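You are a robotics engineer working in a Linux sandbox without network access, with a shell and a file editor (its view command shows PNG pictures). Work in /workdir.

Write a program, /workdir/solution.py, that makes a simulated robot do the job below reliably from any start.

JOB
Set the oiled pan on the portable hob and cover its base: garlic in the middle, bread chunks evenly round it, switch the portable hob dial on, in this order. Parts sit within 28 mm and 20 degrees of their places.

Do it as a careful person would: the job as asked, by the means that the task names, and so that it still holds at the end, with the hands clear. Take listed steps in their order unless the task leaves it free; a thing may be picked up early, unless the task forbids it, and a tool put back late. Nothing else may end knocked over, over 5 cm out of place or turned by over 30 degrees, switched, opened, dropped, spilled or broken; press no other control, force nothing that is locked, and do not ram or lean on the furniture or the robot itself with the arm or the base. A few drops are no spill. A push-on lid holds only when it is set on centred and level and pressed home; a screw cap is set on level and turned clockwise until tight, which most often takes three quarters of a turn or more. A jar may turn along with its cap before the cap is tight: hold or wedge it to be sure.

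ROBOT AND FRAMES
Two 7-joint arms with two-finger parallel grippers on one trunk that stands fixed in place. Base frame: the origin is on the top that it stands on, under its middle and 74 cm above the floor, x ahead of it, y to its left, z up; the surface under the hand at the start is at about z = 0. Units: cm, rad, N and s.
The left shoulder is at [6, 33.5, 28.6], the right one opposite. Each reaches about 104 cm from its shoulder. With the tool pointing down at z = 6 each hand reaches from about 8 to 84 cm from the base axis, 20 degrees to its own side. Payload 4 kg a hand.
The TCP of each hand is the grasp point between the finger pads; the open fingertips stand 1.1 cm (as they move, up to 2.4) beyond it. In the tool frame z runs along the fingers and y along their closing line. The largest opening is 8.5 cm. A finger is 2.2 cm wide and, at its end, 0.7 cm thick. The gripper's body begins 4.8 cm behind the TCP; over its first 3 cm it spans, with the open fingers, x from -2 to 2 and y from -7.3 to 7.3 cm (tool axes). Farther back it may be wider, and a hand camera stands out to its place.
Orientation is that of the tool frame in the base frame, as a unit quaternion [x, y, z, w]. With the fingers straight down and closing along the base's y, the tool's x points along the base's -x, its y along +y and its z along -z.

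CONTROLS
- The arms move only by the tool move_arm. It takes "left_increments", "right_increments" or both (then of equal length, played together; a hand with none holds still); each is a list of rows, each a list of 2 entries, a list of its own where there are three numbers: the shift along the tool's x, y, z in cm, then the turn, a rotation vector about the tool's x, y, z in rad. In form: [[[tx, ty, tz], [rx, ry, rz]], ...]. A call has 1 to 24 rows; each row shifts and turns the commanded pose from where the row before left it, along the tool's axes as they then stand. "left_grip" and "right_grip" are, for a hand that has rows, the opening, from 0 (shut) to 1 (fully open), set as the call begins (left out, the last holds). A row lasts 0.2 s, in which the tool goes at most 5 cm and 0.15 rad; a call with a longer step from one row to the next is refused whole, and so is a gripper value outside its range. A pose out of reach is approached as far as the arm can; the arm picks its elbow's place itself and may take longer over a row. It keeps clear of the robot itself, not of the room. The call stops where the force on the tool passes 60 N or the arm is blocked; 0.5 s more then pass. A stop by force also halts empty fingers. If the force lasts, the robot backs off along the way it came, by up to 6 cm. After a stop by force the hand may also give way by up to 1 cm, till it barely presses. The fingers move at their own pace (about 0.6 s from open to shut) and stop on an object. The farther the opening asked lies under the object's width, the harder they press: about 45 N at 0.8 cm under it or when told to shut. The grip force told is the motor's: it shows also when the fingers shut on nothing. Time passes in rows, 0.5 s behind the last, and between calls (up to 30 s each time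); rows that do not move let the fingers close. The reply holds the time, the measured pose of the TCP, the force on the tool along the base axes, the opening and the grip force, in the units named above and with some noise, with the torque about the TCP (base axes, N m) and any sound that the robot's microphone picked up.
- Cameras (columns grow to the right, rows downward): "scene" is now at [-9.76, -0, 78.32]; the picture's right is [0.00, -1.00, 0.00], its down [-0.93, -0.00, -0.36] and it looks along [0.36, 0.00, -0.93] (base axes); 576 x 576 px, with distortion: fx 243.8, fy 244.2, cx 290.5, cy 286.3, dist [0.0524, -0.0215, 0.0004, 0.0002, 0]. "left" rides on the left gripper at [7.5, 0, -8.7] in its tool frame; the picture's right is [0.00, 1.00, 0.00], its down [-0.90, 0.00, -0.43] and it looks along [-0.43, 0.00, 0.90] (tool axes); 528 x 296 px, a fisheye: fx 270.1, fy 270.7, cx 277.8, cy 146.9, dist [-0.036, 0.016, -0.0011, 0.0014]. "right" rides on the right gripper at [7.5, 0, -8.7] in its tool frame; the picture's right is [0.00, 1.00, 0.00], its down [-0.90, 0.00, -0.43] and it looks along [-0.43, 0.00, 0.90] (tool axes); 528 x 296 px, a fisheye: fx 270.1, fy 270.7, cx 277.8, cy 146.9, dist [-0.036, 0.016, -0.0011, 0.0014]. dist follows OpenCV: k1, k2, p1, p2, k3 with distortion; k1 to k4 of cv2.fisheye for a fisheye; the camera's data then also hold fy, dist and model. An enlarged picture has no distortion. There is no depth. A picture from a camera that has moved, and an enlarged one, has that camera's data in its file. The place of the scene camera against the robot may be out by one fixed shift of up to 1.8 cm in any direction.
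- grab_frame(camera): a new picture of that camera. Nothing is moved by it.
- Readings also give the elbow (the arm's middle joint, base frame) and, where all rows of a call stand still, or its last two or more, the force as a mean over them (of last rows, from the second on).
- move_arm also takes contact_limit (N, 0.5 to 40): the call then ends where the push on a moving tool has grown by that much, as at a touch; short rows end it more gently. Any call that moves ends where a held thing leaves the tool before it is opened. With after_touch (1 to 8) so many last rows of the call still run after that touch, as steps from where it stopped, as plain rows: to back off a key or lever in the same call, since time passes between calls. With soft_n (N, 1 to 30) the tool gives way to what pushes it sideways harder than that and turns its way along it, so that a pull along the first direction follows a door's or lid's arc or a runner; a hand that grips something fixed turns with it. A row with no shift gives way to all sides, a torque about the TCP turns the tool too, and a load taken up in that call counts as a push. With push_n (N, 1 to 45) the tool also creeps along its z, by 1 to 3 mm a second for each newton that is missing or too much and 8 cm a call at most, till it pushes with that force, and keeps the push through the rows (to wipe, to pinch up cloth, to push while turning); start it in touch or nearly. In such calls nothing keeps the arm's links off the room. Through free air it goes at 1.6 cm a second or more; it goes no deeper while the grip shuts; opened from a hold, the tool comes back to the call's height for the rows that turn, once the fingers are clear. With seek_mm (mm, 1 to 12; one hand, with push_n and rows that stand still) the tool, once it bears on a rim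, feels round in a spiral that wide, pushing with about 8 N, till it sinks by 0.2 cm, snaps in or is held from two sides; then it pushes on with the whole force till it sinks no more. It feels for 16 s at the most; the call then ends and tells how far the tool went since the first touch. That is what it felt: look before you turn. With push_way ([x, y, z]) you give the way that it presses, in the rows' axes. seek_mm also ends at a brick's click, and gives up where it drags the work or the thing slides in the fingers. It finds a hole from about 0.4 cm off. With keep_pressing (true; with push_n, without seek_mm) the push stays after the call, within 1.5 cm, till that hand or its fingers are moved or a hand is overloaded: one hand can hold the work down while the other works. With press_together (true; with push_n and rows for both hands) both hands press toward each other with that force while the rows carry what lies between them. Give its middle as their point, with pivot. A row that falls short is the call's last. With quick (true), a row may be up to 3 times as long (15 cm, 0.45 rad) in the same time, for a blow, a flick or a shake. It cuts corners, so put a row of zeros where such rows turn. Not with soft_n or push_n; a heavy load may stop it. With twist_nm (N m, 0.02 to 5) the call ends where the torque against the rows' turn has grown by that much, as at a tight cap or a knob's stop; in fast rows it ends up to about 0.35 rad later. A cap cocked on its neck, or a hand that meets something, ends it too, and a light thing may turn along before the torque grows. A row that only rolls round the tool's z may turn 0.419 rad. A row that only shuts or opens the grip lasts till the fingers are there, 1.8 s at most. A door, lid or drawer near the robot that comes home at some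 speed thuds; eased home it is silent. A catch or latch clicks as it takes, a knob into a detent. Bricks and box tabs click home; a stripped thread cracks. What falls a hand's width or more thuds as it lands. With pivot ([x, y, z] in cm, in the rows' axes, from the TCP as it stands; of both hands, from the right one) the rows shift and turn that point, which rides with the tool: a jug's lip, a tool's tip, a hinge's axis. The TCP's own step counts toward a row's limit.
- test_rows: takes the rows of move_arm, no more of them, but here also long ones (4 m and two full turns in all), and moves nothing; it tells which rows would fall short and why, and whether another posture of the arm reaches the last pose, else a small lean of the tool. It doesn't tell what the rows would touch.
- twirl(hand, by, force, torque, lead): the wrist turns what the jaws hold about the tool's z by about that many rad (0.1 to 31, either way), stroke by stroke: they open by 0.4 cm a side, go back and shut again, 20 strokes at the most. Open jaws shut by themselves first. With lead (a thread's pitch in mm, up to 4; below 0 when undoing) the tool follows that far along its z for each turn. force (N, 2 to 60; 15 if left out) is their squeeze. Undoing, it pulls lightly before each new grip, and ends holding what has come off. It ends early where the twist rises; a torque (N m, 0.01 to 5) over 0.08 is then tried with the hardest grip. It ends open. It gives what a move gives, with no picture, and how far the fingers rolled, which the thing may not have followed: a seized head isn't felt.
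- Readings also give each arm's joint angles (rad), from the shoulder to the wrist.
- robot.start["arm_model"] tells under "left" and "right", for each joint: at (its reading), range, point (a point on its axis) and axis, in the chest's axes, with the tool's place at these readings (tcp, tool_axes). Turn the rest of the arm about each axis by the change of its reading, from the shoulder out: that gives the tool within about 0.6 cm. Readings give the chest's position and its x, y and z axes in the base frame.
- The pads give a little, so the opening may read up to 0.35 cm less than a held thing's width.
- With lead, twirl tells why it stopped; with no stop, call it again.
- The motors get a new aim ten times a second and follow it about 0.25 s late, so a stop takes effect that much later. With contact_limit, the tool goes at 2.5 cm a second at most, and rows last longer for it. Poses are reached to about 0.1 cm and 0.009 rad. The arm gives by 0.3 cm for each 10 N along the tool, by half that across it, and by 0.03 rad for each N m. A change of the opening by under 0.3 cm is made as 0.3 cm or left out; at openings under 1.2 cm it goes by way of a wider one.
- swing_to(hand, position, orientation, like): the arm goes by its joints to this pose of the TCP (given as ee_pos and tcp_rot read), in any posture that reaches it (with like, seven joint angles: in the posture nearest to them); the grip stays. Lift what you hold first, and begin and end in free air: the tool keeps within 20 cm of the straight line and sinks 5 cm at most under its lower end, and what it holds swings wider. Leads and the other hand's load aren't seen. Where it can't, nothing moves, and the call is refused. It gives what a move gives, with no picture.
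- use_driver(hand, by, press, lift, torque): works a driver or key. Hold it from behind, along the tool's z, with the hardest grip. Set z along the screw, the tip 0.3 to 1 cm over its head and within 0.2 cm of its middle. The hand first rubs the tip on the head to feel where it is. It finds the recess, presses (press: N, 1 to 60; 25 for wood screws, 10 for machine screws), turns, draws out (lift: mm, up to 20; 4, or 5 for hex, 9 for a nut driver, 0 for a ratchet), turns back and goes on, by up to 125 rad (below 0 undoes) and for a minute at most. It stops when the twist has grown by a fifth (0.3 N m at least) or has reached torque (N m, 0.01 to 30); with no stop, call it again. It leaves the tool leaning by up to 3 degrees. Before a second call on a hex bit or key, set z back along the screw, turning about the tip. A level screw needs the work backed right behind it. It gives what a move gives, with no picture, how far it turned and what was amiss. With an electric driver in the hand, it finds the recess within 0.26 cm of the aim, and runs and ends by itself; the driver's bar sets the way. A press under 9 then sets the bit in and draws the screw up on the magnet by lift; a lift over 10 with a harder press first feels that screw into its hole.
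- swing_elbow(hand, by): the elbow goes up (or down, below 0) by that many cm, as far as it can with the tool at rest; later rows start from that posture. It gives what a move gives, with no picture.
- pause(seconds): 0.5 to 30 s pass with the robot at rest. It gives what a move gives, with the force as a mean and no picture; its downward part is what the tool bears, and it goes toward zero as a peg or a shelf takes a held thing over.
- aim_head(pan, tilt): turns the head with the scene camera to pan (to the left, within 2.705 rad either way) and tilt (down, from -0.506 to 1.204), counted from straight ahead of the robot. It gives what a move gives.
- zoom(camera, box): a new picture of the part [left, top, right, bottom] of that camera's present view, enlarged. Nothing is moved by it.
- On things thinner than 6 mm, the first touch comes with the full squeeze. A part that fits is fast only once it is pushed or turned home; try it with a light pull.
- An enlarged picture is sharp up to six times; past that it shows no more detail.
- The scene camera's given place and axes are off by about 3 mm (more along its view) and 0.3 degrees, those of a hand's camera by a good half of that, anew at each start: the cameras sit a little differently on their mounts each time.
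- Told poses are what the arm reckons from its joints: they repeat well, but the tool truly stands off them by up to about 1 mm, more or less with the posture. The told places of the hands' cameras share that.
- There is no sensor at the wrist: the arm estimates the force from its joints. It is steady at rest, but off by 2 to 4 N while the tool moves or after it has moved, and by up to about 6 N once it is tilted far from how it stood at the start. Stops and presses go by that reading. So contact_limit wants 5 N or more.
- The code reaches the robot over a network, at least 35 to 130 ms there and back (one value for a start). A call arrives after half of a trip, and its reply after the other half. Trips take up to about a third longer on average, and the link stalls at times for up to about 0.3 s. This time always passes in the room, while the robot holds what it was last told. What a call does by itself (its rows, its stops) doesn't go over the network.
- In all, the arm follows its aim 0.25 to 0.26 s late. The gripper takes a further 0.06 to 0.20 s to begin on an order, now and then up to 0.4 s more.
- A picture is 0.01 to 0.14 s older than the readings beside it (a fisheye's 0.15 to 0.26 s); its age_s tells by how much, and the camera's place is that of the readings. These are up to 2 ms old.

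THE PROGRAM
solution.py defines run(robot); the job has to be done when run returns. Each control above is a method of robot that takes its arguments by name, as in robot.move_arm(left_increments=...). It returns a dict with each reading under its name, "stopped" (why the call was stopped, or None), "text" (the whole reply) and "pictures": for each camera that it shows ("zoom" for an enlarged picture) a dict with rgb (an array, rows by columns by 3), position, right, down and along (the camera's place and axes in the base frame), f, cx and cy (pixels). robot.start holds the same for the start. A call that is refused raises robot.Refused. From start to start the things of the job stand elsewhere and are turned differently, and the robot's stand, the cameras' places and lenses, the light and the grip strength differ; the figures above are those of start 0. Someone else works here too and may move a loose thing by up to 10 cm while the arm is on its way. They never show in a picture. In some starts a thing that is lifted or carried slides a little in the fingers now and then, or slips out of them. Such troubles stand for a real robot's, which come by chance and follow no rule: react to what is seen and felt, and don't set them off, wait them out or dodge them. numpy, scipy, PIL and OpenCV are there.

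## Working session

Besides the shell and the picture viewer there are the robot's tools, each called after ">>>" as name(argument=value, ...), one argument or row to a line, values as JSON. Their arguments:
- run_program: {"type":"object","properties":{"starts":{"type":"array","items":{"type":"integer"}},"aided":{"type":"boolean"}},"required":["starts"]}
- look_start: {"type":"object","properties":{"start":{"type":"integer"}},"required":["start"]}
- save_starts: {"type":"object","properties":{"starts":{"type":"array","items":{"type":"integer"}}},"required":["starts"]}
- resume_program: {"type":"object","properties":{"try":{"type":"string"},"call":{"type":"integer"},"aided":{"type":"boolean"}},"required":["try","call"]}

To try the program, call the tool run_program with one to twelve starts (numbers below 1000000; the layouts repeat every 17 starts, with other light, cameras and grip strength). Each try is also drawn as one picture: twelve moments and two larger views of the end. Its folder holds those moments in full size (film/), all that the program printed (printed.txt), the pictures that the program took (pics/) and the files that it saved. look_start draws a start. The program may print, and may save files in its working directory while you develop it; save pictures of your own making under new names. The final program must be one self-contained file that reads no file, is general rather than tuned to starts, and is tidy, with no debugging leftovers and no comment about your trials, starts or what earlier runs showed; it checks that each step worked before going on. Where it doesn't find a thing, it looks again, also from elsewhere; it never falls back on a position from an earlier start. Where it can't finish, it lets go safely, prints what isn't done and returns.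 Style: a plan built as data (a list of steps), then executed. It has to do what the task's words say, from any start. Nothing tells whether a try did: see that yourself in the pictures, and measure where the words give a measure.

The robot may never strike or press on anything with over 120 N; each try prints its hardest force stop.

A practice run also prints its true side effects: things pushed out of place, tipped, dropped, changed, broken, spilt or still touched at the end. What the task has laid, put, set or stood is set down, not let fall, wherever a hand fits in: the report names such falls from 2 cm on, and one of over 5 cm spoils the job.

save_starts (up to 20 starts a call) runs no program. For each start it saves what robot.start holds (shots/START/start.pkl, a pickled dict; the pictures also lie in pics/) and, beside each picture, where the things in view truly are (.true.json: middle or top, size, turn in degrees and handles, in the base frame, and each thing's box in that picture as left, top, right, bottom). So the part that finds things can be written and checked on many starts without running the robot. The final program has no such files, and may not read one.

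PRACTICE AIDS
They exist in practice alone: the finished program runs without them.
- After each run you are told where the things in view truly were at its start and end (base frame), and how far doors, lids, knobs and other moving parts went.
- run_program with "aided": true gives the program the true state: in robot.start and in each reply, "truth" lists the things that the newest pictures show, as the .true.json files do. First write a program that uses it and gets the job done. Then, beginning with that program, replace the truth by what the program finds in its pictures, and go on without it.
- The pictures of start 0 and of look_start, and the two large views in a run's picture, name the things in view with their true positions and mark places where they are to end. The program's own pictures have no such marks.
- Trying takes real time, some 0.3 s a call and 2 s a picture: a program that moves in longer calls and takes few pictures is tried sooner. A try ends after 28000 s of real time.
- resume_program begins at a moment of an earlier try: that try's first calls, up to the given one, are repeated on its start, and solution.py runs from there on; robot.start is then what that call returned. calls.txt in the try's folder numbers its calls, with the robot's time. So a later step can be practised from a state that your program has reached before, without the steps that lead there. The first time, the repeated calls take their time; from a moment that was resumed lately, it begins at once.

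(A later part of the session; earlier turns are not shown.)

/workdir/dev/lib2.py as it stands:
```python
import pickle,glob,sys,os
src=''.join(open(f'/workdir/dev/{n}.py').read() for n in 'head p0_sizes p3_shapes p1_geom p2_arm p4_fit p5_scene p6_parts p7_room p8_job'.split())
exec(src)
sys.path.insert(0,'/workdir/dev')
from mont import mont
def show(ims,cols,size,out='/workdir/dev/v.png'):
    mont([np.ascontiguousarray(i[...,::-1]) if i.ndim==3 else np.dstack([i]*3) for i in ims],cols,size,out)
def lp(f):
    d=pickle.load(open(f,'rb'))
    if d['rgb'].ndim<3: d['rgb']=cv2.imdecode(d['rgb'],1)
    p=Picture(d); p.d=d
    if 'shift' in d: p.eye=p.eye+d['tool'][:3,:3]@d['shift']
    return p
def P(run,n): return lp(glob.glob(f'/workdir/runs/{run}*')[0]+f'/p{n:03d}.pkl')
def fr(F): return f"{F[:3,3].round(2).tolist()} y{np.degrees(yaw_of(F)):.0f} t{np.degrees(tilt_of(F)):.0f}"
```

```bash
cd /workdir && cat dev/p8_job.py; cat dev/log.py
```

```text
# ------------------------------------------------------------------ the job

OVERVIEW, CLOSE_UP = 44, 25
PAN_LOOKOUTS = [(44, 38), (24, 38)], [(52, 22), (32, 22), (32, 48)]
HOB_LOOKOUTS = [(40, -8), (22, -8)], [(32, 12), (32, -28), (50, -8)]
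FOOD_LOOKOUTS = ([(22, -12), (22, -38), (42, -38), (42, -12)],
                 [(32, -25), (50, -25), (32, -54), (14, -52), (14, -20), (14, 6), (50, 8)])
TOUCH = 6.0


def placed(frame, goal, far=1.3, turn=np.radians(12)):
    return np.less(apart(frame, goal), (far, turn)).all()


class Cook:
    """The steps of the job. Each looks first, does what is still to do, and raises Trouble if that fails."""

    def __init__(self, robot):
        self.left, self.right = Arm(robot, "left"), Arm(robot, "right")
        self.room = Room([self.left, self.right])
        self.kinds = {kind.name: kind for kind in (Clove(), Chunk())}
        self.white, self.load, self.surveyed = {}, None, False

    # ---- getting about

    def travel(self, arm, goal):
        if placed(arm.pose, goal, 0.15, 0.02):
            return
        balls = hand_balls(arm.opening)
        if self.load:
            balls = np.vstack([balls, [*inv(self.load.grip)[:3, 3], self.load.part.kind.radius]])
        arm.follow(arm.route(goal, self.room.solids(arm, self.load and self.load.part), balls))
        arm.lift_elbow()

    def view(self, arm, point, distance, yaw=0.0):
        """Take the camera over a point, if there is room for the hand; tells whether there was."""
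        goals = np.array([arm.aimed_at(point, distance, yaw, pitch) for pitch in (0.25, 0.1, -0.05, 0.45, -0.25)])
        usable = arm.reaches(goals[:, None]) & (clearance(self.room.solids(arm), carry_balls(goals, hand_balls(FULL_OPENING))) > 3.5)
        if usable.any():
            self.travel(arm, goals[usable.argmax()])
        return usable.any()

    def tour(self, arm, spots, level=0.0):
        """Take the arm's open hand over each spot in turn."""
        if arm.opening < FULL_OPENING - 0.3:
            arm.grip(FULL_OPENING)
        return (arm for x, y in spots if self.view(arm, np.array([x, y, level]), OVERVIEW))

    def park(self, arm):
        self.travel(arm, arm.aimed_at(np.array([26, np.sign(arm.foot[1]) * 38, 0]), OVERVIEW))

    def get_ready(self):
        for arm, y in ((self.left, 38), (self.right, -38)):
            arm.slide(raised(arm.pose, max(38 - arm.pose[2, 3], 1)))
            arm.swing(arm.aimed_at(np.array([36, y, 0]), OVERVIEW + 3))

    # ---- the hob and its dial

    def find_hob(self):
        """Find the hob. Two views of its dial from opposite sides also tell how the camera sits on its mount."""
        arm, views = self.right, []
        for spots in HOB_LOOKOUTS:
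            views += [arm.look_wide() for _ in self.tour(arm, spots)]
            self.room.hob = find_hob(views)
            if self.room.hob is not None:
                break
        else:
            raise Trouble("the hob is not to be seen")
        (first, one), (second, other) = [(self.look_at_dial(side), arm.pose) for side in (-1, 1)]
        shift = np.linalg.lstsq((other - one)[:2, :3], (first - second)[:2, 3], rcond=0.1)[0]
        if length(shift) < 0.8:
            arm.lens_shift += shift
            self.room.hob[:2, 3] += (first[:3, 3] + one[:3, :3] @ shift - self.room.dial)[:2]

    def look_at_dial(self, side):
        """The dial's frame, seen with the camera to the left (1) or the right (-1) of the arm."""
        arm, point = self.right, self.room.dial
        seen = self.view(arm, point, CLOSE_UP, np.arctan2(*(point - arm.shoulder)[1::-1]) + side * np.pi / 2)
        dial = find_dial(arm.look_closely(point, 4.2), point) if seen else None
        if dial is None:
            raise Trouble("the dial's pointer is not to be seen")
        return dial

    def switch_on(self):
        arm, room, opening = self.right, self.room, 2 * DIAL_RADIUS + 1.4
        for side in (-1, -1, 1, 1):
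            dial = self.look_at_dial(side)
            turn = wrapped(yaw_of(room.hob) + DIAL_ON - yaw_of(dial))
            if abs(turn) < 0.1:
                return
            tools = downward(dial[:3, 3] + (fingertip(2 * DIAL_RADIUS) - 1.4) * UP,
                             np.add.outer(turns(24), np.linspace(0, turn - 0.08, 10)))
            gaps = clearance(room.solids(arm), carry_balls(raised(tools, 2.5), hand_balls(opening + 4))).min(1)
            path = tools[np.argmax(np.where(arm.reaches(tools) & arm.reaches(raised(tools, APPROACH)), gaps, -9))]
            arm.grip(opening)
            self.travel(arm, raised(path[0], LIFT))
            arm.slide(path[0], contact_limit=2 * TOUCH)
            arm.grip(2 * DIAL_RADIUS - 0.5)
            arm.follow(line(arm.pose, path[-1], turn_step=0.06), slack=np.inf, twist_nm=0.6)
            arm.grip(opening)
            arm.slide(raised(arm.pose, LIFT))
        raise Trouble("the dial does not stay at ON")

    # ---- the pan

    def measure_pan(self, arm, near):
        """Whether views from either side of a point show the pan there; notes its pose."""
        views = [arm.look_wide() for _ in self.tour(arm, [near[:2] + (side, 0) for side in (10, -10)], near[2])]
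        pan = find_pan(views, self.white[arm], near, 4) if views else None
        if pan is not None:
            self.room.note_pan(pan)
        return pan is not None

    def find_pan(self):
        self.park(self.right)
        arm, views = self.left, []
        for spots in PAN_LOOKOUTS:
            views += [arm.look_wide() for _ in self.tour(arm, spots)]
            if not views:
                continue
            self.white.setdefault(arm, table_tone(views))
            oil, oily = find_oil(views, self.white[arm], np.array([35, 28, 0]), 34)
            near = oil[:3, 3] * [1, 1, 0]
            if HOB_TOP in self.room.levels_at(near, -4, pan=False):
                near = find_oil(views, self.white[arm], near + HOB_TOP * UP, 6)[0][:3, 3] - PAN_FLOOR * UP
            if self.measure_pan(arm, near):
                return
        raise Trouble("the pan is not to be seen")

    def pan_is_set(self):
        hob = self.room.hob
        return self.measure_pan(self.right, hob[:3, 3]) and placed(self.room.pan, hob @ spin(2, HANDLE_HEADING), 1.8)

    def set_pan(self):
        goal = self.room.hob @ spin(2, HANDLE_HEADING)
        for _ in range(3):
            self.find_pan()
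            if placed(self.room.pan, goal, 1.2, 0.1):
                break
            self.carry_pan(goal)
            if placed(self.room.pan, goal):
                break
        self.park(self.left)
        if not self.pan_is_set():
            raise Trouble("the pan is not square on the ring")

    def carry_pan(self, goal):
        arm, room = self.left, self.room
        grip, path = room.pan_move(arm, goal)
        arm.grip(3.0)
        self.travel(arm, backed(room.pan @ grip, APPROACH))
        for goal_tool in (backed(room.pan @ grip, 4), room.pan @ grip):
            arm.slide(goal_tool, contact_limit=2 * TOUCH)
            oil, oily = find_oil([arm.look()], self.white[arm], room.pan[:3, 3], 3)
            print('oil',round(oily,2),(oil-room.pan)[:2,3].round(2))
            if oily < 0.25 or length((oil - room.pan)[:2, 3]) > 1.4:
                raise Trouble("the pan has been moved")
        arm.grip(0)
        if arm.opening < 0.12:
            raise Trouble("the fingers missed the pan's rim")
        try:
            arm.follow([frame @ grip for frame in path], slack=1.2)
        finally:
            self.lower_pan(grip)

    def lower_pan(self, grip):
        """Set the pan down on what is under it, and take the fingers off its rim."""
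        arm = self.left
        pan = arm.pose @ inv(grip)
        drop = pan[2, 3] - max(self.room.levels_at(pan[:3, 3], OIL_RADIUS, pan=False))
        if arm.opening > 0.12:
            arm.slide(raised(arm.pose, -drop - 0.1), 0.4, slack=np.inf, contact_limit=8)
        self.room.pan = raised(pan, -drop)
        arm.grip(3.0)
        arm.slide(backed(arm.pose, APPROACH))

    # ---- finding the garlic and the bread

    def survey(self):
        """Find the board, the leaflet and all parts, from further places if some are missing."""
        arm, room, views, tiles = self.right, self.room, [], []
        over_pan = [room.pan[:2, 3] + (side, 0) for side in (-5, 5)] if room.pan is not None else []
        for spots in (over_pan + FOOD_LOOKOUTS[0], FOOD_LOOKOUTS[1]):
            for _ in self.tour(arm, spots):
                views.append(arm.look_wide())
                tiles.append(arm.look_sharp())
            self.white.setdefault(arm, table_tone(views))
            room.board = find_board(views, self.white[arm])
            if room.leaflet is None:
                room.leaflet = find_leaflet([view for view in views if view.eye[0] > 35])
            wanted = {kind: sum(place[0] == name for place in PLACES) for name, kind in self.kinds.items()}
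            room.parts = [part for kind, count in wanted.items() for part in self.parts_in(tiles, kind, count)]
            if len(room.parts) == len(PLACES):
                break
        self.surveyed = True

    def sights(self, kind, pictures, near, most=4):
        showing = [picture for picture in pictures if picture.shows(near, picture.focal[0] * 1.5 / length(near - picture.eye))]
        return [Sight(kind, picture, self.white[self.right], near, self.room.covers(near))
                for picture in sorted(showing, key=lambda picture: length(picture.eye - near))[:most]]

    def parts_in(self, tiles, kind, count):
        """The most convincing parts of a kind that some pictures show: where they were last seen, or anywhere else."""
        room, found = self.room, []
        for frame in [part.frame for part in room.parts if part.kind is kind]:
            if sights := self.sights(kind, tiles, frame[:3, 3], 3):
                again = refit_part(sights, frame, [0.2, 0.2, 0, 0, 0, 0.12])
                if quality(sights, again) > kind.convincing:
                    found.append((frame if placed(again, frame, 0.4, 0.17) else again, quality(sights, again) + 0.1))
        for tile in tiles if len(found) < count else ():
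            pixel = (tile.eye[2] - 2) / tile.focal[0]
            for at in kind.likely_pixels(tile.rgb, self.white[self.right], pixel):
                for near in room.places_under(tile, at, kind.stand):
                    if any(length(near - frame[:3, 3]) < 1.5 for frame, _ in found) or not tile.shows(near, 1.5 / pixel):
                        continue
                    sights = self.sights(kind, tiles, near, 3)
                    frame = sights and fit_part(kind, sights, near, room.levels_at(near))
                    if sights and room.could_hold(frame[:3, 3]):
                        found.append((frame, quality(sights, frame) + 0.03 * len(sights)))
        parts = []
        for frame, merit in sorted(found, key=lambda pair: -pair[1]):
            if merit > 0.8 * kind.convincing and all(length((frame - part.frame)[:3, 3]) > kind.radius for part in parts):
                parts.append(Part(kind, frame))
        return parts[:count]

    def examine(self, part):
        """Fit a part's pose to close views of it; one that leans gets more views."""
        arm, room, kind = self.right, self.room, part.kind
        near, pictures = part.frame[:3, 3], []
        for count in (2, 4):
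            while len(pictures) < count:
                self.travel(arm, room.next_view(arm, part, CLOSE_UP, pictures))
                pictures.append(arm.look_closely(near, 5.2))
            sights = self.sights(kind, pictures, near)
            frame = fit_part(kind, sights, near, room.levels_at(near))
            if quality(sights, frame) > kind.convincing and tilt_of(frame) < 0.1:
                break
        if quality(sights, frame) < kind.convincing:
            raise Trouble(f"a {kind.name} is not where it was seen")
        part.frame = frame

    def glance(self, part):
        """Whether one look from where the hand is shows a part about where it is thought to be; corrects its pose."""
        near = part.frame[:3, 3]
        sights = self.sights(part.kind, [self.right.look_closely(near, 4.6)], near)
        if not sights:
            return False
        frame = refit_part(sights, part.frame, [0.2, 0.2, 0, 0, 0, 0.12])
        if quality(sights, frame) < part.kind.convincing or not placed(frame, part.frame, 0.7, 0.25):
            return False
        part.frame = frame
        return True

    # ---- moving them

    def reach_for(self, move):
        """Bring the open fingers before a part; tells whether it still lies as it did when the move was planned."""
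        arm, part, planned = self.right, move.part, move.part.frame
        arm.grip(move.width + 2 * move.gap)
        self.travel(arm, backed(planned @ move.grip, APPROACH))
        if self.glance(part):
            part.frame = between(planned, part.frame, 0.4)
        else:
            self.examine(part)
            self.travel(arm, backed(planned @ move.grip, APPROACH))
        return placed(part.frame, planned, 0.7, 0.25)

    def pick(self, move):
        arm, part = self.right, move.part
        tool = part.frame @ move.grip
        arm.slide(backed(tool, 3.5))
        arm.slide(tool, slack=0.35, contact_limit=TOUCH)
        if not arm.close_gently(move.width, part.kind.squeeze):
            raise Trouble(f"the fingers found no {part.kind.name}")
        self.load = move
        arm.slide(raised(arm.pose, LIFT), 1.5)

    def look_in_hand(self):
        arm, move = self.right, self.load
        frame = arm.pose @ inv(move.grip)
        picture = arm.look_closely(frame[:3, 3], 4.2)
        if arm.squeeze() < 0.25:
            raise Trouble(f"the {move.part.kind.name} has slipped")

    def put(self, goal):
        """Set the part in the hand down at a pose, and take the fingers off it."""
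        arm, move = self.right, self.load
        self.travel(arm, raised(goal @ move.grip, LIFT))
        self.look_in_hand()
        tool = raised(goal @ move.grip, 0.1)
        arm.slide(raised(tool, 3.0))
        arm.slide(tool, 0.4, slack=1.5, contact_limit=TOUCH)
        for gap in (RELEASE_GAP, 0.3, 0.5):
            arm.grip(max(move.width + 2 * gap, arm.opening + 0.35))
            if arm.squeeze() < 0.25:
                break
        move.part.frame, self.load = goal, None
        arm.follow(line(arm.pose, backed(arm.pose, 3), 1.2) + line(backed(arm.pose, 3), backed(arm.pose, APPROACH)))

    def goal_of(self, place):
        name, frame = place
        return raised(self.room.pan @ spin(2, -HANDLE_HEADING) @ frame, PAN_FLOOR + self.kinds[name].stand)

    def part_at(self, place):
        return next((part for part in self.room.parts
                     if part.kind.name == place[0] and placed(part.frame, self.goal_of(place))), None)

    def take_stock(self):
        if not self.pan_is_set():
            self.set_pan()
        self.survey()

    def lay(self, place):
        """Bring a part to a place in the pan: at once if one grip suits both ends, else by way of a free spot."""
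        if not self.surveyed:
            self.take_stock()
        arm, room, goal, aside = self.right, self.room, self.goal_of(place), None
        for _ in range(8):
            if self.part_at(place):
                return
            settled = [self.part_at(other) for other in PLACES]
            spare = [part for part in room.parts if part not in settled]
            in_the_way = [part for part in spare if length((part.frame - goal)[:2, 3]) < 4]
            choice = in_the_way or [part for part in spare if part.kind.name == place[0]]
            if not choice:
                raise Trouble(f"no {place[0]} is to be seen")
            part = room.choose(arm, choice, goal, sum(map(bool, settled)) > len(PLACES) / 2)
            if part is not aside:
                self.examine(part)
            if self.part_at(place):
                return
            direct = part.kind.name == place[0] and room.move_to(arm, part, goal, 8.0 if part is aside else 5.0)
            move = direct or room.move_aside(arm, part, goal)
            if not move:
                raise Trouble(f"the fingers cannot get at a {part.kind.name}")
            if self.reach_for(move):
                self.pick(move)
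                self.put(move.goal)
                if not direct or not self.glance(part):
                    self.examine(part)
                    aside = part
        raise Trouble(f"the {place[0]} does not stay in its place")

    def check_base(self):
        """Look at the pan and all that is in it afresh, and put right what has shifted."""
        self.take_stock()
        for place in PLACES:
            self.lay(place)

    # ---- after trouble, and at the end

    def let_go(self):
        """Put back what the right hand holds, and draw both hands up."""
        self.surveyed = False
        if self.load and self.right.squeeze() > 0.25:
            self.put(self.load.part.frame)
        self.load = None
        for arm in (self.left, self.right):
            if arm.pose[2, 3] < 18:
                arm.grip(arm.opening + 0.5)
                arm.slide(backed(arm.pose, 5), slack=np.inf)
                arm.slide(raised(arm.pose, max(24 - arm.pose[2, 3], 1)), slack=np.inf)

    def withdraw(self):
        for arm in (self.right, self.left):
            self.park(arm)


PLACES = [("garlic clove", spin(2, GARLIC_HEADING))] + [
    ("bread chunk", spin(2, np.radians(turn)) @ pose((radius, 0, 0))) for radius, turn in BREAD_PLACES]

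PLAN = [
    ("raise the hands", Cook.get_ready),
    ("find the hob", Cook.find_hob),
    ("find the garlic and the bread", Cook.survey),
    ("set the pan on the hob", Cook.set_pan),
    *[(f"lay a {place[0]} in place {number}", Cook.lay, place) for number, place in enumerate(PLACES)],
    ("check the pan's base", Cook.check_base),
    ("switch the hob on", Cook.switch_on),
    ("draw the hands back", Cook.withdraw),
]
LET_GO = "let go", Cook.let_go
RETRIES = 5


def run(robot):
    cook = Cook(robot)

    def succeeds(title, action, *details):
        try:
            action(cook, *details)
        except (Trouble, robot.Refused) as trouble:
            print(f"{title}: {trouble}")
            return False
        return True

    for number, step in enumerate(PLAN):
        if not succeeds(*step) and not any(succeeds(*LET_GO) and succeeds(*step) for _ in range(RETRIES)):
            if succeeds(*LET_GO):
                succeeds(*PLAN[-1])
            print("Not done:", "; ".join(title for title, *_ in PLAN[number:]))
            return
    print("Done: the pan is on the hob with its base covered, and the hob is on.")


# ---- development logging
import pickle as _pk, time as _tm, traceback as _tb
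_run=run; _N=[0]; _S={}
import builtins as _bi
def _say(*a): _bi.print(f"[{_S.get('t',0):.0f}]",*a,file=open('log.txt','a'))
def print(*a):
    _say('!!',*a)
    if a[0]!='oil': _bi.print(str(a[0])[:90])
def _f(F): return f"{F[:3,3].round(2).tolist()} y{np.degrees(yaw_of(F)):.0f} t{np.degrees(tilt_of(F)):.0f}"
def _true(name,P):
    T=[t for t in _S.get('truth',[]) if t['name']==name]
    if not T: return ''
    t=min(T,key=lambda t:length(P-t['centre'])); return f" TRUE {t['centre']} y{t.get('yaw')} t{t.get('tilt')}"
class _Spy:
    def __init__(s,r): s.r=r; s.start=r.start; s.Refused=r.Refused
    def __getattr__(s,n):
        def call(**k):
            o=getattr(s.r,n)(**k); _S['t']=o.get('time',_S.get('t',0)); _S['n']=_S.get('n',0)+1
            if o.get('truth'): _S['truth']=o['truth']
            if o.get('stopped'): _say('STOP',o['stopped'][11:].split(';')[0][:70]); _S['stops']=_S.get('stops',0)+1
            if n in('zoom','grab_frame'):
                _N[0]+=1; p=dict(list(o['pictures'].values())[0]); c=_S.get('cook'); a=getattr(c,k['camera'])
                p['rgb']=cv2.imencode('.png',p['rgb'])[1] if _S.get('keep',1) else None
                p.update(truth=o.get('truth'),who=[f.name for f in _tb.extract_stack()][-6:-1],tool=a.pose,opening=a.opening,shift=a.lens_shift.copy(),white=c.white.get(a),t=_S['t'],
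                         held=c.load and (c.load.part.kind.name,c.load.grip),hob=c.room.hob,pan=c.room.pan)
                _pk.dump(p,open(f'p{_N[0]:03d}.pkl','wb'))
            if n in('swing_to',) and 0: _say(n,np.round(o[k['hand']+'_joint angles'],2).tolist())
            return o
        return call
def _wrap(cls,name,after):
    f=getattr(cls,name)
    def g(self,*a,**k):
        t=_tm.process_time(); r=f(self,*a,**k); m=after(self,r,*a); d=_tm.process_time()-t
        if m: _say(name,m,f'({d:.0f}s)' if d>4 else '')
        return r
    setattr(cls,name,g)
_q0=quality
def quality(s,f): _S['q']=q=_q0(s,f); return q
_i0=Cook.__init__
def _init(s,r): _i0(s,r); _S['cook']=s
Cook.__init__=_init
_wrap(Cook,'examine',lambda c,r,p:f"{_f(p.frame)} q{_S['q']:.2f}"+_true(p.kind.name,p.frame[:3,3]))
_wrap(Cook,'glance',lambda c,r,p:f"{r} {_f(p.frame)} q{_S['q']:.2f} p{_N[0]}"+_true(p.kind.name,p.frame[:3,3]))
_wrap(Cook,'pick',lambda c,r,m:f"cost {m.cost:.1f} w{m.width:.2f} gap {m.gap} slant {np.degrees(np.pi-tilt_of(c.right.pose)):.0f} {_S['g'][-1]} goal {_f(m.goal)} call {_S['n']}")
_l0=Cook.look_in_hand
def _lih(c):
    try: _l0(c)
    finally:
        F=c.right.pose@inv(c.load.grip)
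        _say('in hand',f"F{c.right.reading('grasp_force')} p{_N[0]}",_f(F)+_true(c.load.part.kind.name,F[:3,3]))
Cook.look_in_hand=_lih
_wrap(Cook,'measure_pan',lambda c,r,*a:r and _f(c.room.pan)+_true('oiled pan',c.room.pan[:3,3]) or 'NONE')
_wrap(Cook,'look_at_dial',lambda c,r,*a:_f(r)+f" shift {c.right.lens_shift.round(2)}"+_true('portable hob dial',r[:3,3]))
_wrap(Cook,'lower_pan',lambda c,r,*a:_f(c.room.pan))
_s0=Cook.survey
def _sv(c):
    t=_tm.process_time(); _s0(c); r=c.room
    _say('survey',f'({_tm.process_time()-t:.0f}s) shift',c.right.lens_shift.round(2),'hob',_f(r.hob),'board',r.board is not None and _f(r.board),'leaflet',r.leaflet is not None and _f(r.leaflet),f"call {_S['n']}")
    print('   ',' | '.join(p.kind.name[0]+str(p.frame[:3,3].round(1).tolist())+f"y{np.degrees(yaw_of(p.frame)):.0f}"+(f" t{np.degrees(tilt_of(p.frame)):.0f}" if tilt_of(p.frame)>.05 else '') for p in r.parts))
Cook.survey=_sv
PLAN=[(s[0],getattr(Cook,s[1].__name__) if s[1].__name__ in('survey',) else s[1],*s[2:]) for s in PLAN]
_wrap(Arm,'grip',lambda a,r,o:_S.setdefault('g',[]).append(f'{o:.2f}>{a.opening}/{a.reading("grasp_force")}') or 0)
def run(robot):
    t=_tm.time()
    try: _run(_Spy(robot))
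    finally: _say('END real',round(_tm.time()-t),'cpu',round(_tm.process_time()),'pics',_N[0],'calls',_S['n'])
```

```bash
cd /workdir && ls runs | tr '\n' ' '; echo; grep -h "in hand" runs/018_*/log.txt | awk '{print $4}' | tr '\n' ' '; echo; grep -h "examine" runs/018_*/log.txt | grep -o " q[0-9.]*" | sort | tr '\n' ' '; echo; cat runs/018_start3/log.txt | cut -c1-200 | head -60; cat dev/sim.py
```

```text
002_start1 003_start0 004_start0 004_start3 004_start6 005_start4 006_start2 007_start8 008_start8 009_start4 010_start4 011_start0 011_start10 011_start15 011_start3 011_start6 011_start8 012_start1 012_start11 012_start12 012_start13 012_start14 012_start16 012_start2 012_start4 012_start5 012_start7 012_start9 013_start1 014_start1 015_start1 016_start2 017_start0 017_start10 017_start15 017_start2 017_start3 017_start8 018_start0 018_start10 018_start12 018_start15 018_start3 018_start8 019_start15 020_start15 021_start15 022_start15 023_start15 024_start15 
F2.2 F9.2 F2.4 F6.0 F2.1 F2.8 F4.2 F4.8 F1.3 F1.9 F1.9 F1.2 F2.0 F3.9 F11.2 F2.3 F2.4 F4.6 F1.9 F1.5 F4.9 F0.1 F2.7 F3.1 F1.5 F6.4 F2.2 F3.5 F6.8 F1.2 F2.1 F3.4 F3.6 F1.9 F1.8 F3.9 F1.8 F11.7 F5.0 F3.0 F3.4 F1.7 F1.6 F2.8 F1.4 F6.3 F1.4 F4.9 F0.0 F9.5 F8.0 F2.0 F2.4 F2.9 F1.5 F2.6 F2.1 F3.2 F2.9 F2.2 F0.9 F1.9 F3.2 F5.8 
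 q0.72  q0.73  q0.77  q0.78  q0.79  q0.79  q0.80  q0.81  q0.81  q0.82  q0.84  q0.86  q0.87  q0.87  q0.87  q0.88  q0.88  q0.88  q0.88  q0.89  q0.90  q0.90  q0.90  q0.90  q0.90  q0.91  q0.91  q0.91  q0.91  q0.91  q0.91  q0.91  q0.91  q0.91  q0.91  q0.92  q0.92  q0.92  q0.92  q0.92  q0.92  q0.92  q0.92  q0.92  q0.92  q0.93  q0.93  q0.93  q0.93  q0.93  q0.93  q0.93  q0.93  q0.93  q0.93  q0.93  q0.93  q0.93  q0.93  q0.93  q0.93  q0.93  q0.93  q0.93  q0.94  q0.94  q0.94  q0.94  q0.94  q0.94  q0.94  q0.94  q0.94  q0.94  q0.94  q0.95  q0.95  q0.95  q0.95  q0.96  q0.96  q0.96  q0.97  q1.02  q1.02  q1.12  q1.13  q1.27  q1.30 
[35] look_at_dial [23.93, 7.03, 7.3] y44 t0 shift [0. 0. 0.] TRUE [23.8, 6.9, 6.3] yNone tNone 
[44] look_at_dial [23.57, 6.85, 7.3] y44 t0 shift [0. 0. 0.] TRUE [23.8, 6.9, 6.3] yNone tNone 
[62] survey (19s) shift [-0.12  0.16 -0.03] hob [39.2, 13.8, 5.2] y0 t0 board [35.0, -15.0, 1.6] y0 t0 leaflet [52.4, -14.75, 0.0] y0 t27 call 31
[62] !!     g[22.8, -1.4, 1.2]y168 t100 | b[24.1, -22.1, 3.2]y166 | b[42.7, -14.9, 3.2]y92 | b[35.2, -7.4, 3.2]y-7 | b[34.9, -22.6, 3.2]y2 | b[39.8, -30.6, 1.6]y-114 | b[49.8, -7.7, 0.9]y-1 t33 | b[19
[96] measure_pan [39.37, 42.59, 0.0] y136 t0 TRUE [34.5, 46.7, 3.3] y-133.0 t0 
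[105] !! oil 0.78 [-0.32 -0.32]
[108] !! oil 0.68 [-0.4  -0.32]
[125] lower_pan [39.03, 13.86, 5.2] y120 t0 
[140] measure_pan [38.8, 14.04, 5.2] y120 t0 TRUE [35.5, 19.5, 8.5] y-150.0 t0 
[162] examine [22.9, -1.36, 1.19] y171 t114 q0.93 TRUE [23.1, -1.2, 0.8] y176.0 t151 
[180] glance False [22.9, -1.36, 1.19] y171 t114 q0.75 p25 TRUE [23.1, -1.2, 0.8] y176.0 t151 
[199] examine [23.01, -1.21, 0.93] y177 t155 q0.79 TRUE [23.1, -1.2, 0.8] y176.0 t151 
[225] examine [23.28, -1.35, 0.98] y-2 t97 q0.77 TRUE [23.1, -1.2, 0.8] y176.0 t151 
[240] glance True [23.19, -1.13, 0.98] y-4 t97 q0.91 p34 TRUE [23.1, -1.2, 0.8] y176.0 t151 
[249] pick cost 9.6 w3.04 gap 0.7 slant 23 2.70>2.83/3.3 goal [39.5, -45.0, 1.16] y11 t32 call 100 
[259] in hand F0.0 p35 [39.45, -45.05, 6.08] y11 t32 TRUE [32.7, -1.2, 0.9] y140.0 t0
[259] !! lay a garlic clove in place 0: the garlic clove has slipped
[274] measure_pan [38.8, 14.04, 5.2] y120 t0 TRUE [35.5, 19.5, 8.5] y-150.0 t0 
[292] survey (15s) shift [-0.12  0.16 -0.03] hob [39.2, 13.8, 5.2] y0 t0 board [35.0, -15.0, 1.6] y0 t0 leaflet [52.4, -14.75, 0.0] y0 t27 call 131
[292] !!     g[32.7, -1.2, 0.9]y145 | b[42.7, -14.9, 3.2]y92 | b[24.1, -22.1, 3.2]y166 | b[35.2, -7.4, 3.2]y-7 | b[19.2, -9.7, 1.6]y-104 | b[34.9, -22.6, 3.2]y2 | b[39.8, -30.6, 1.6]y-114 | b[32.1, -2
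[313] examine [32.66, -1.09, 0.91] y141 t0 q0.90 TRUE [32.7, -1.2, 0.9] y140.0 t0 
[313] !! lay a garlic clove in place 0: the fingers cannot get at a garlic clove
[337] measure_pan [38.8, 14.04, 5.2] y120 t0 TRUE [35.5, 19.5, 8.5] y-150.0 t0 
[357] survey (2s) shift [-0.12  0.16 -0.03] hob [39.2, 13.8, 5.2] y0 t0 board [35.0, -14.85, 1.6] y0 t0 leaflet [52.4, -14.75, 0.0] y0 t27 call 162
[357] !!     g[32.7, -1.1, 0.9]y141 | b[42.7, -14.9, 3.2]y92 | b[35.2, -7.4, 3.2]y-7 | b[24.1, -22.1, 3.2]y166 | b[19.2, -9.7, 1.6]y-104 | b[39.8, -30.6, 1.6]y-114 | b[34.9, -22.6, 3.2]y2 | b[32.1, -2
[372] examine [32.71, -1.08, 0.9] y144 t0 q0.96 TRUE [32.7, -1.2, 0.9] y140.0 t0 
[396] glance False [32.71, -1.08, 0.9] y144 t0 q0.90 p68 TRUE [32.7, -1.2, 0.9] y140.0 t0 
[404] examine [32.7, -1.11, 0.91] y143 t0 q0.95 TRUE [32.7, -1.2, 0.9] y140.0 t0 
[412] STOP move_arm stopped in row 3 (right hand): the force on the tool changed by as much as was asked; the commanded pose now lies on the row's line, as far along as the tool got
[412] !! lay a garlic clove in place 0: the right arm ended 1.4 cm and 0.01 rad short (stopped in row 3 (right hand): the force on the tool changed by as much as was asked; the commanded pose now lies
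[426] measure_pan [38.8, 14.04, 5.2] y120 t0 TRUE [35.5, 19.5, 8.5] y-150.0 t0 
[446] survey (2s) shift [-0.12  0.16 -0.03] hob [39.2, 13.8, 5.2] y0 t0 board [35.0, -14.85, 1.6] y0 t0 leaflet [52.4, -14.75, 0.0] y0 t27 call 209
[446] !!     g[32.7, -1.1, 0.9]y143 | b[42.7, -14.9, 3.2]y92 | b[35.2, -7.4, 3.2]y-7 | b[24.1, -22.1, 3.2]y166 | b[19.2, -9.7, 1.6]y-104 | b[34.9, -22.6, 3.2]y2 | b[39.8, -30.6, 1.6]y-114 | b[32.1, -2
[454] examine [32.69, -1.11, 0.9] y142 t0 q0.91 TRUE [32.7, -1.2, 0.9] y140.0 t0 
[454] !! lay a garlic clove in place 0: the fingers cannot get at a garlic clove
[477] measure_pan [38.8, 14.04, 5.2] y120 t0 TRUE [35.5, 19.5, 8.5] y-150.0 t0 
[496] survey (2s) shift [-0.12  0.16 -0.03] hob [39.2, 13.8, 5.2] y0 t0 board [35.0, -14.85, 1.6] y0 t0 leaflet [52.4, -14.75, 0.0] y0 t27 call 240
[496] !!     g[32.7, -1.1, 0.9]y142 | b[42.7, -14.9, 3.2]y92 | b[19.2, -9.7, 1.6]y-104 | b[24.1, -22.1, 3.2]y166 | b[35.2, -7.4, 3.2]y-7 | b[34.9, -22.6, 3.2]y2 | b[39.8, -30.6, 1.6]y-114 | b[32.1, -2
[503] examine [32.71, -1.1, 0.92] y142 t0 q0.90 TRUE [32.7, -1.2, 0.9] y140.0 t0 
[519] glance True [32.68, -0.97, 0.92] y143 t0 q0.84 p103 TRUE [32.7, -1.2, 0.9] y140.0 t0 
[522] STOP move_arm stopped in row 3 (right hand): the force on the tool changed by as much as was asked; the commanded pose now lies on the row's line, as far along as the tool got
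[522] !! lay a garlic clove in place 0: the right arm ended 1.6 cm and 0.01 rad short (stopped in row 3 (right hand): the force on the tool changed by as much as was asked; the commanded pose now lies
[536] measure_pan [38.72, 14.04, 5.2] y120 t0 TRUE [35.5, 19.5, 8.5] y-150.0 t0 
[556] survey (2s) shift [-0.12  0.16 -0.03] hob [39.2, 13.8, 5.2] y0 t0 board [35.0, -15.0, 1.6] y0 t0 leaflet [52.4, -14.75, 0.0] y0 t27 call 276
[556] !!     g[32.7, -1.1, 0.9]y143 | b[42.7, -14.9, 3.2]y92 | b[35.2, -7.4, 3.2]y-7 | b[19.2, -9.7, 1.6]y-104 | b[24.1, -22.1, 3.2]y166 | b[39.8, -30.6, 1.6]y-114 | b[34.9, -22.6, 3.2]y2 | b[32.1, -2
[571] examine [32.68, -1.08, 0.9] y143 t0 q0.96 TRUE [32.7, -1.2, 0.9] y140.0 t0 
[594] glance False [32.68, -1.08, 0.9] y143 t0 q0.90 p120 TRUE [32.7, -1.2, 0.9] y140.0 t0 
[602] examine [32.7, -1.1, 0.9] y143 t0 q0.94 TRUE [32.7, -1.2, 0.9] y140.0 t0 
[611] STOP move_arm stopped in row 2 (right hand): the force on the tool changed by as much as was asked; the commanded pose now lies on the row's line, as far along as the tool got
[611] !! lay a garlic clove in place 0: the right arm ended 1.7 cm and 0.01 rad short (stopped in row 2 (right hand): the force on the tool changed by as much as was asked; the commanded pose now lies
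[620] !! Not done: lay a garlic clove in place 0; lay a bread chunk in place 1; lay a bread chunk in place 2; lay a bread chunk in place 3; lay a bread chunk in place 4; lay a bread chunk in place 5; 
[620] END real 628 cpu 138 pics 122 calls 300
"""Offline planning test: ideal robot, perception from truth.  python dev/sim.py [-v] [-jSEED] starts"""
exec(open('/workdir/dev/lib2.py').read())
import time,traceback
RUN={int(d.split('start')[1]):d for d in glob.glob('/workdir/runs/01[12]_start*')}
truth=lambda s:pickle.load(open(RUN[s]+'/truth.pkl','rb'))
TL={(it['s'],it['i']):it['O'] for it in pickle.load(open('/workdir/dev/state3.pkl','rb'))[2] if it['O'][2,2]<.99}
W={}; OUT=[]
_kinds={Clove:Clove(),Chunk:Chunk()}; _Cl,_Ch=Clove,Chunk
Clove=lambda:_kinds[_Cl]; Chunk=lambda:_kinds[_Ch]
class Fake:
    class Refused(Exception): pass
    def __init__(s,n):
        s.start=pickle.load(open(f'/workdir/shots/{n}/start.pkl','rb')); s.state=dict(s.start); s.arms={a:Arm(s,a) for a in('left','right')}; s.t=0; s.n=0
        s.pose={a:s.arms[a].pose for a in s.arms}; s.ready=set()
    def out(s):
        for a,T in s.pose.items():
            A=s.arms[a]; s.state[a+'_ee_pos']=T[:3,3].tolist(); s.state[a+'_tcp_rot']=Rotation.from_matrix(T[:3,:3]).as_quat().tolist(); q=A.angles(T)
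            s.state[a+'_elbow']=(pose(A.shoulder)@spin(2,q[0])@spin(1,q[1])@pose(A.upper*UP))[:3,3].tolist(); s.state[a+'_joint angles']=[0]*7
        s.state['stopped']=None; s.n+=1; return dict(s.state)
    def move_arm(s,**k):
        for a in s.arms:
            for sh,tu in k.get(a+'_increments',[]):
                if length(np.array(sh))>5 or length(np.array(tu))>.15: raise s.Refused(f'row too long {sh} {tu}')
                s.pose[a]=s.pose[a]@pose(sh,Rotation.from_rotvec(tu).as_matrix()); s.t+=.2
                q=s.arms[a].angles(s.pose[a]); L=s.arms[a].limits
                if a in s.ready and (abs(q)>L).any(): OUT.append(f'LIMIT {a} {q.round(2)}')
            if a+'_grip' in k:
                w=k[a+'_grip']*8.5; s.state[a+'_width']=max(w,.35); s.state[a+'_grasp_force']=4 if w<W.get('w',0) else 0
        s.t+=.5; return s.out()
    def swing_to(s,hand,position,orientation,like): s.pose[hand]=pose(position,Rotation.from_quat(orientation).as_matrix()); s.ready.add(hand); return s.out()
    def grab_frame(s,camera):
        C=s.pose[camera]@s.arms[camera].mount; s.t+=.1; W['pics']=W.get('pics',0)+1
        return {'pictures':dict.fromkeys((camera,'zoom'),dict(s.start['pictures'][camera],position=C[:3,3],right=C[:3,0],down=C[:3,1],along=C[:3,2]))}
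    def zoom(s,camera,box): return s.grab_frame(camera)
def noisy(F,p=.08,a=.03): return pose([*W['rng'].normal(0,p,2),0])@F@spin(2,W['rng'].normal(0,a))
table_tone=lambda v:np.zeros(3)+v[0].eye*0
find_hob=lambda v:W['hob']; find_board=lambda v,w:W['board']; find_leaflet=lambda v:W['leaflet']
find_dial=lambda p,n:upright(n,W['dial'])
find_oil=lambda v,w,n,r:(raised(W['pan'],PAN_FLOOR),1)
find_pan=lambda v,w,n,r:noisy(W['pan'],.1,.02) if length(W['pan'][:2,3]-n[:2])<5 else None
def near(p): return min(W['parts'],key=lambda q:length((q.frame-p.frame)[:3,3]))
Cook.parts_in=lambda c,t,k,n:[Part(k,noisy(p.frame)) for p in W['parts'] if p.kind is k]
def _ex(c,part):
    pics=[]
    for _ in range(4 if tilt_of(part.frame)>.1 else 2):
        c.travel(c.right,c.room.next_view(c.right,part,CLOSE_UP,pics)); pics.append(c.right.look())
    part.frame=noisy(near(part).frame)
Cook.examine=_ex
def _gl(c,p): p.frame=noisy(near(p).frame); return True
Cook.glance=_gl
Cook.look_in_hand=lambda c:None
_pick,_put,_low,_sw=Cook.pick,Cook.put,Cook.lower_pan,Cook.switch_on
def pick(c,m):
    W['w']=m.width; W['held']=near(m.part); sl=lambda T:f'{np.degrees(np.pi-tilt_of(T@m.grip)):.0f}'
    d=c.room.in_pan(m.goal[:3,3]); OUT.append((f'{m.cost:.1f}' if m.cost<3 else f'{m.cost:.1f}/w{m.width:.1f}/s{sl(m.part.frame)},{sl(m.goal)}') if d else f'ASIDE({m.part.frame[:2,3].round().astype(int)} t{np.degrees(tilt_of(m.part.frame)):.0f}>{np.degrees(tilt_of(m.goal)):.0f} c{m.cost:.1f} w{m.width:.1f} s{sl(m.part.frame)},{sl(m.goal)})')
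    _pick(c,m)
def put(c,goal):
    p=W['held']; _put(c,goal); W['w']=0
    p.frame=noisy(goal if tilt_of(goal)>.75 else upright(goal[:3,3]*[1,1,0]+(c.room.levels_at(goal[:3,3])[0]+p.kind.stand)*UP,yaw_of(goal)),.12,.05)
def low(c,g): OUT.append(f'pan side {np.degrees(np.arctan2(g[1,3],g[0,3])):.0f}'); _low(c,g); W['pan']=noisy(c.room.pan,.2,.02)
Cook.pick,Cook.put,Cook.lower_pan=pick,put,low
_fo=Arm.follow
def fo(a,p,**k):
    _fo(a,p,**k)
    if 'twist_nm' in k: W['dial']=DIAL_ON
Arm.follow=fo
_ro=Arm.route
def ro(a,*x,**k):
    try: return _ro(a,*x,**k)
    except Trouble:
        W['fail']=(a,a.pose,x); OUT.append('ROUTE '+'>'.join(f.name for f in traceback.extract_stack()[-5:-2])); raise
Arm.route=ro
def print(*a): OUT.append('!'+str(a[0])[:70]) if a[0]!='oil' else 0
def world(s,seed=0):
    T={t['name']:t for t in truth(s)}; W.clear(); W['rng']=np.random.default_rng(seed*100+s); W['dial']=DIAL_OFF
    W['hob']=pose(np.array(T['portable hob dial']['centre'])*[1,1,0]+[15.2,6.7,5.2])
    P=T['oiled pan']; hd=np.radians(P['yaw']-90); W['pan']=upright((P['centre']-6.4*heading(hd))*[1,1,0],hd)
    B=T['bread board']; W['board']=upright(np.add(B['centre'],[0,0,.8]),np.radians(B['yaw'])); F=T['leaflet']; fy=np.radians(F['yaw']+90)
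    W['leaflet']=upright((F['centre']-9.65*heading(fy))*[1,1,0],fy)@spin(1,LEAFLET_LEAN); K={k.name:k for k in _kinds.values()}
    W['parts']=[Part(K[t['name']],TL.get((s,i),upright(t['centre'],np.radians(t['yaw']))@spin(0,np.radians(t['tilt'])))) for i,t in enumerate(truth(s)) if t['name'] in K]
def go(s,seed=0):
    world(s,seed); OUT.clear(); r=Fake(s); t=time.time()
    try: run(r)
    except Exception: OUT.append(traceback.format_exc()[-600:])
    o=[x for i,x in enumerate(OUT) if x not in OUT[max(i-2,0):i] or x[0].isdigit()]
    sys.stdout.write(f'{s}: cpu {time.time()-t:.0f} t {r.t:.0f} | '+' | '.join(o).replace('!Done: the pan is on the hob with its base covered, and the hob is on.','OK')+'\n'); sys.stdout.flush()
if __name__=='__main__':
    seed=next((int(a[2:]) for a in sys.argv if a[:2]=='-j'),0)
    for s in [int(a) for a in sys.argv[1:] if a[0]!='-']: go(s,seed)
```

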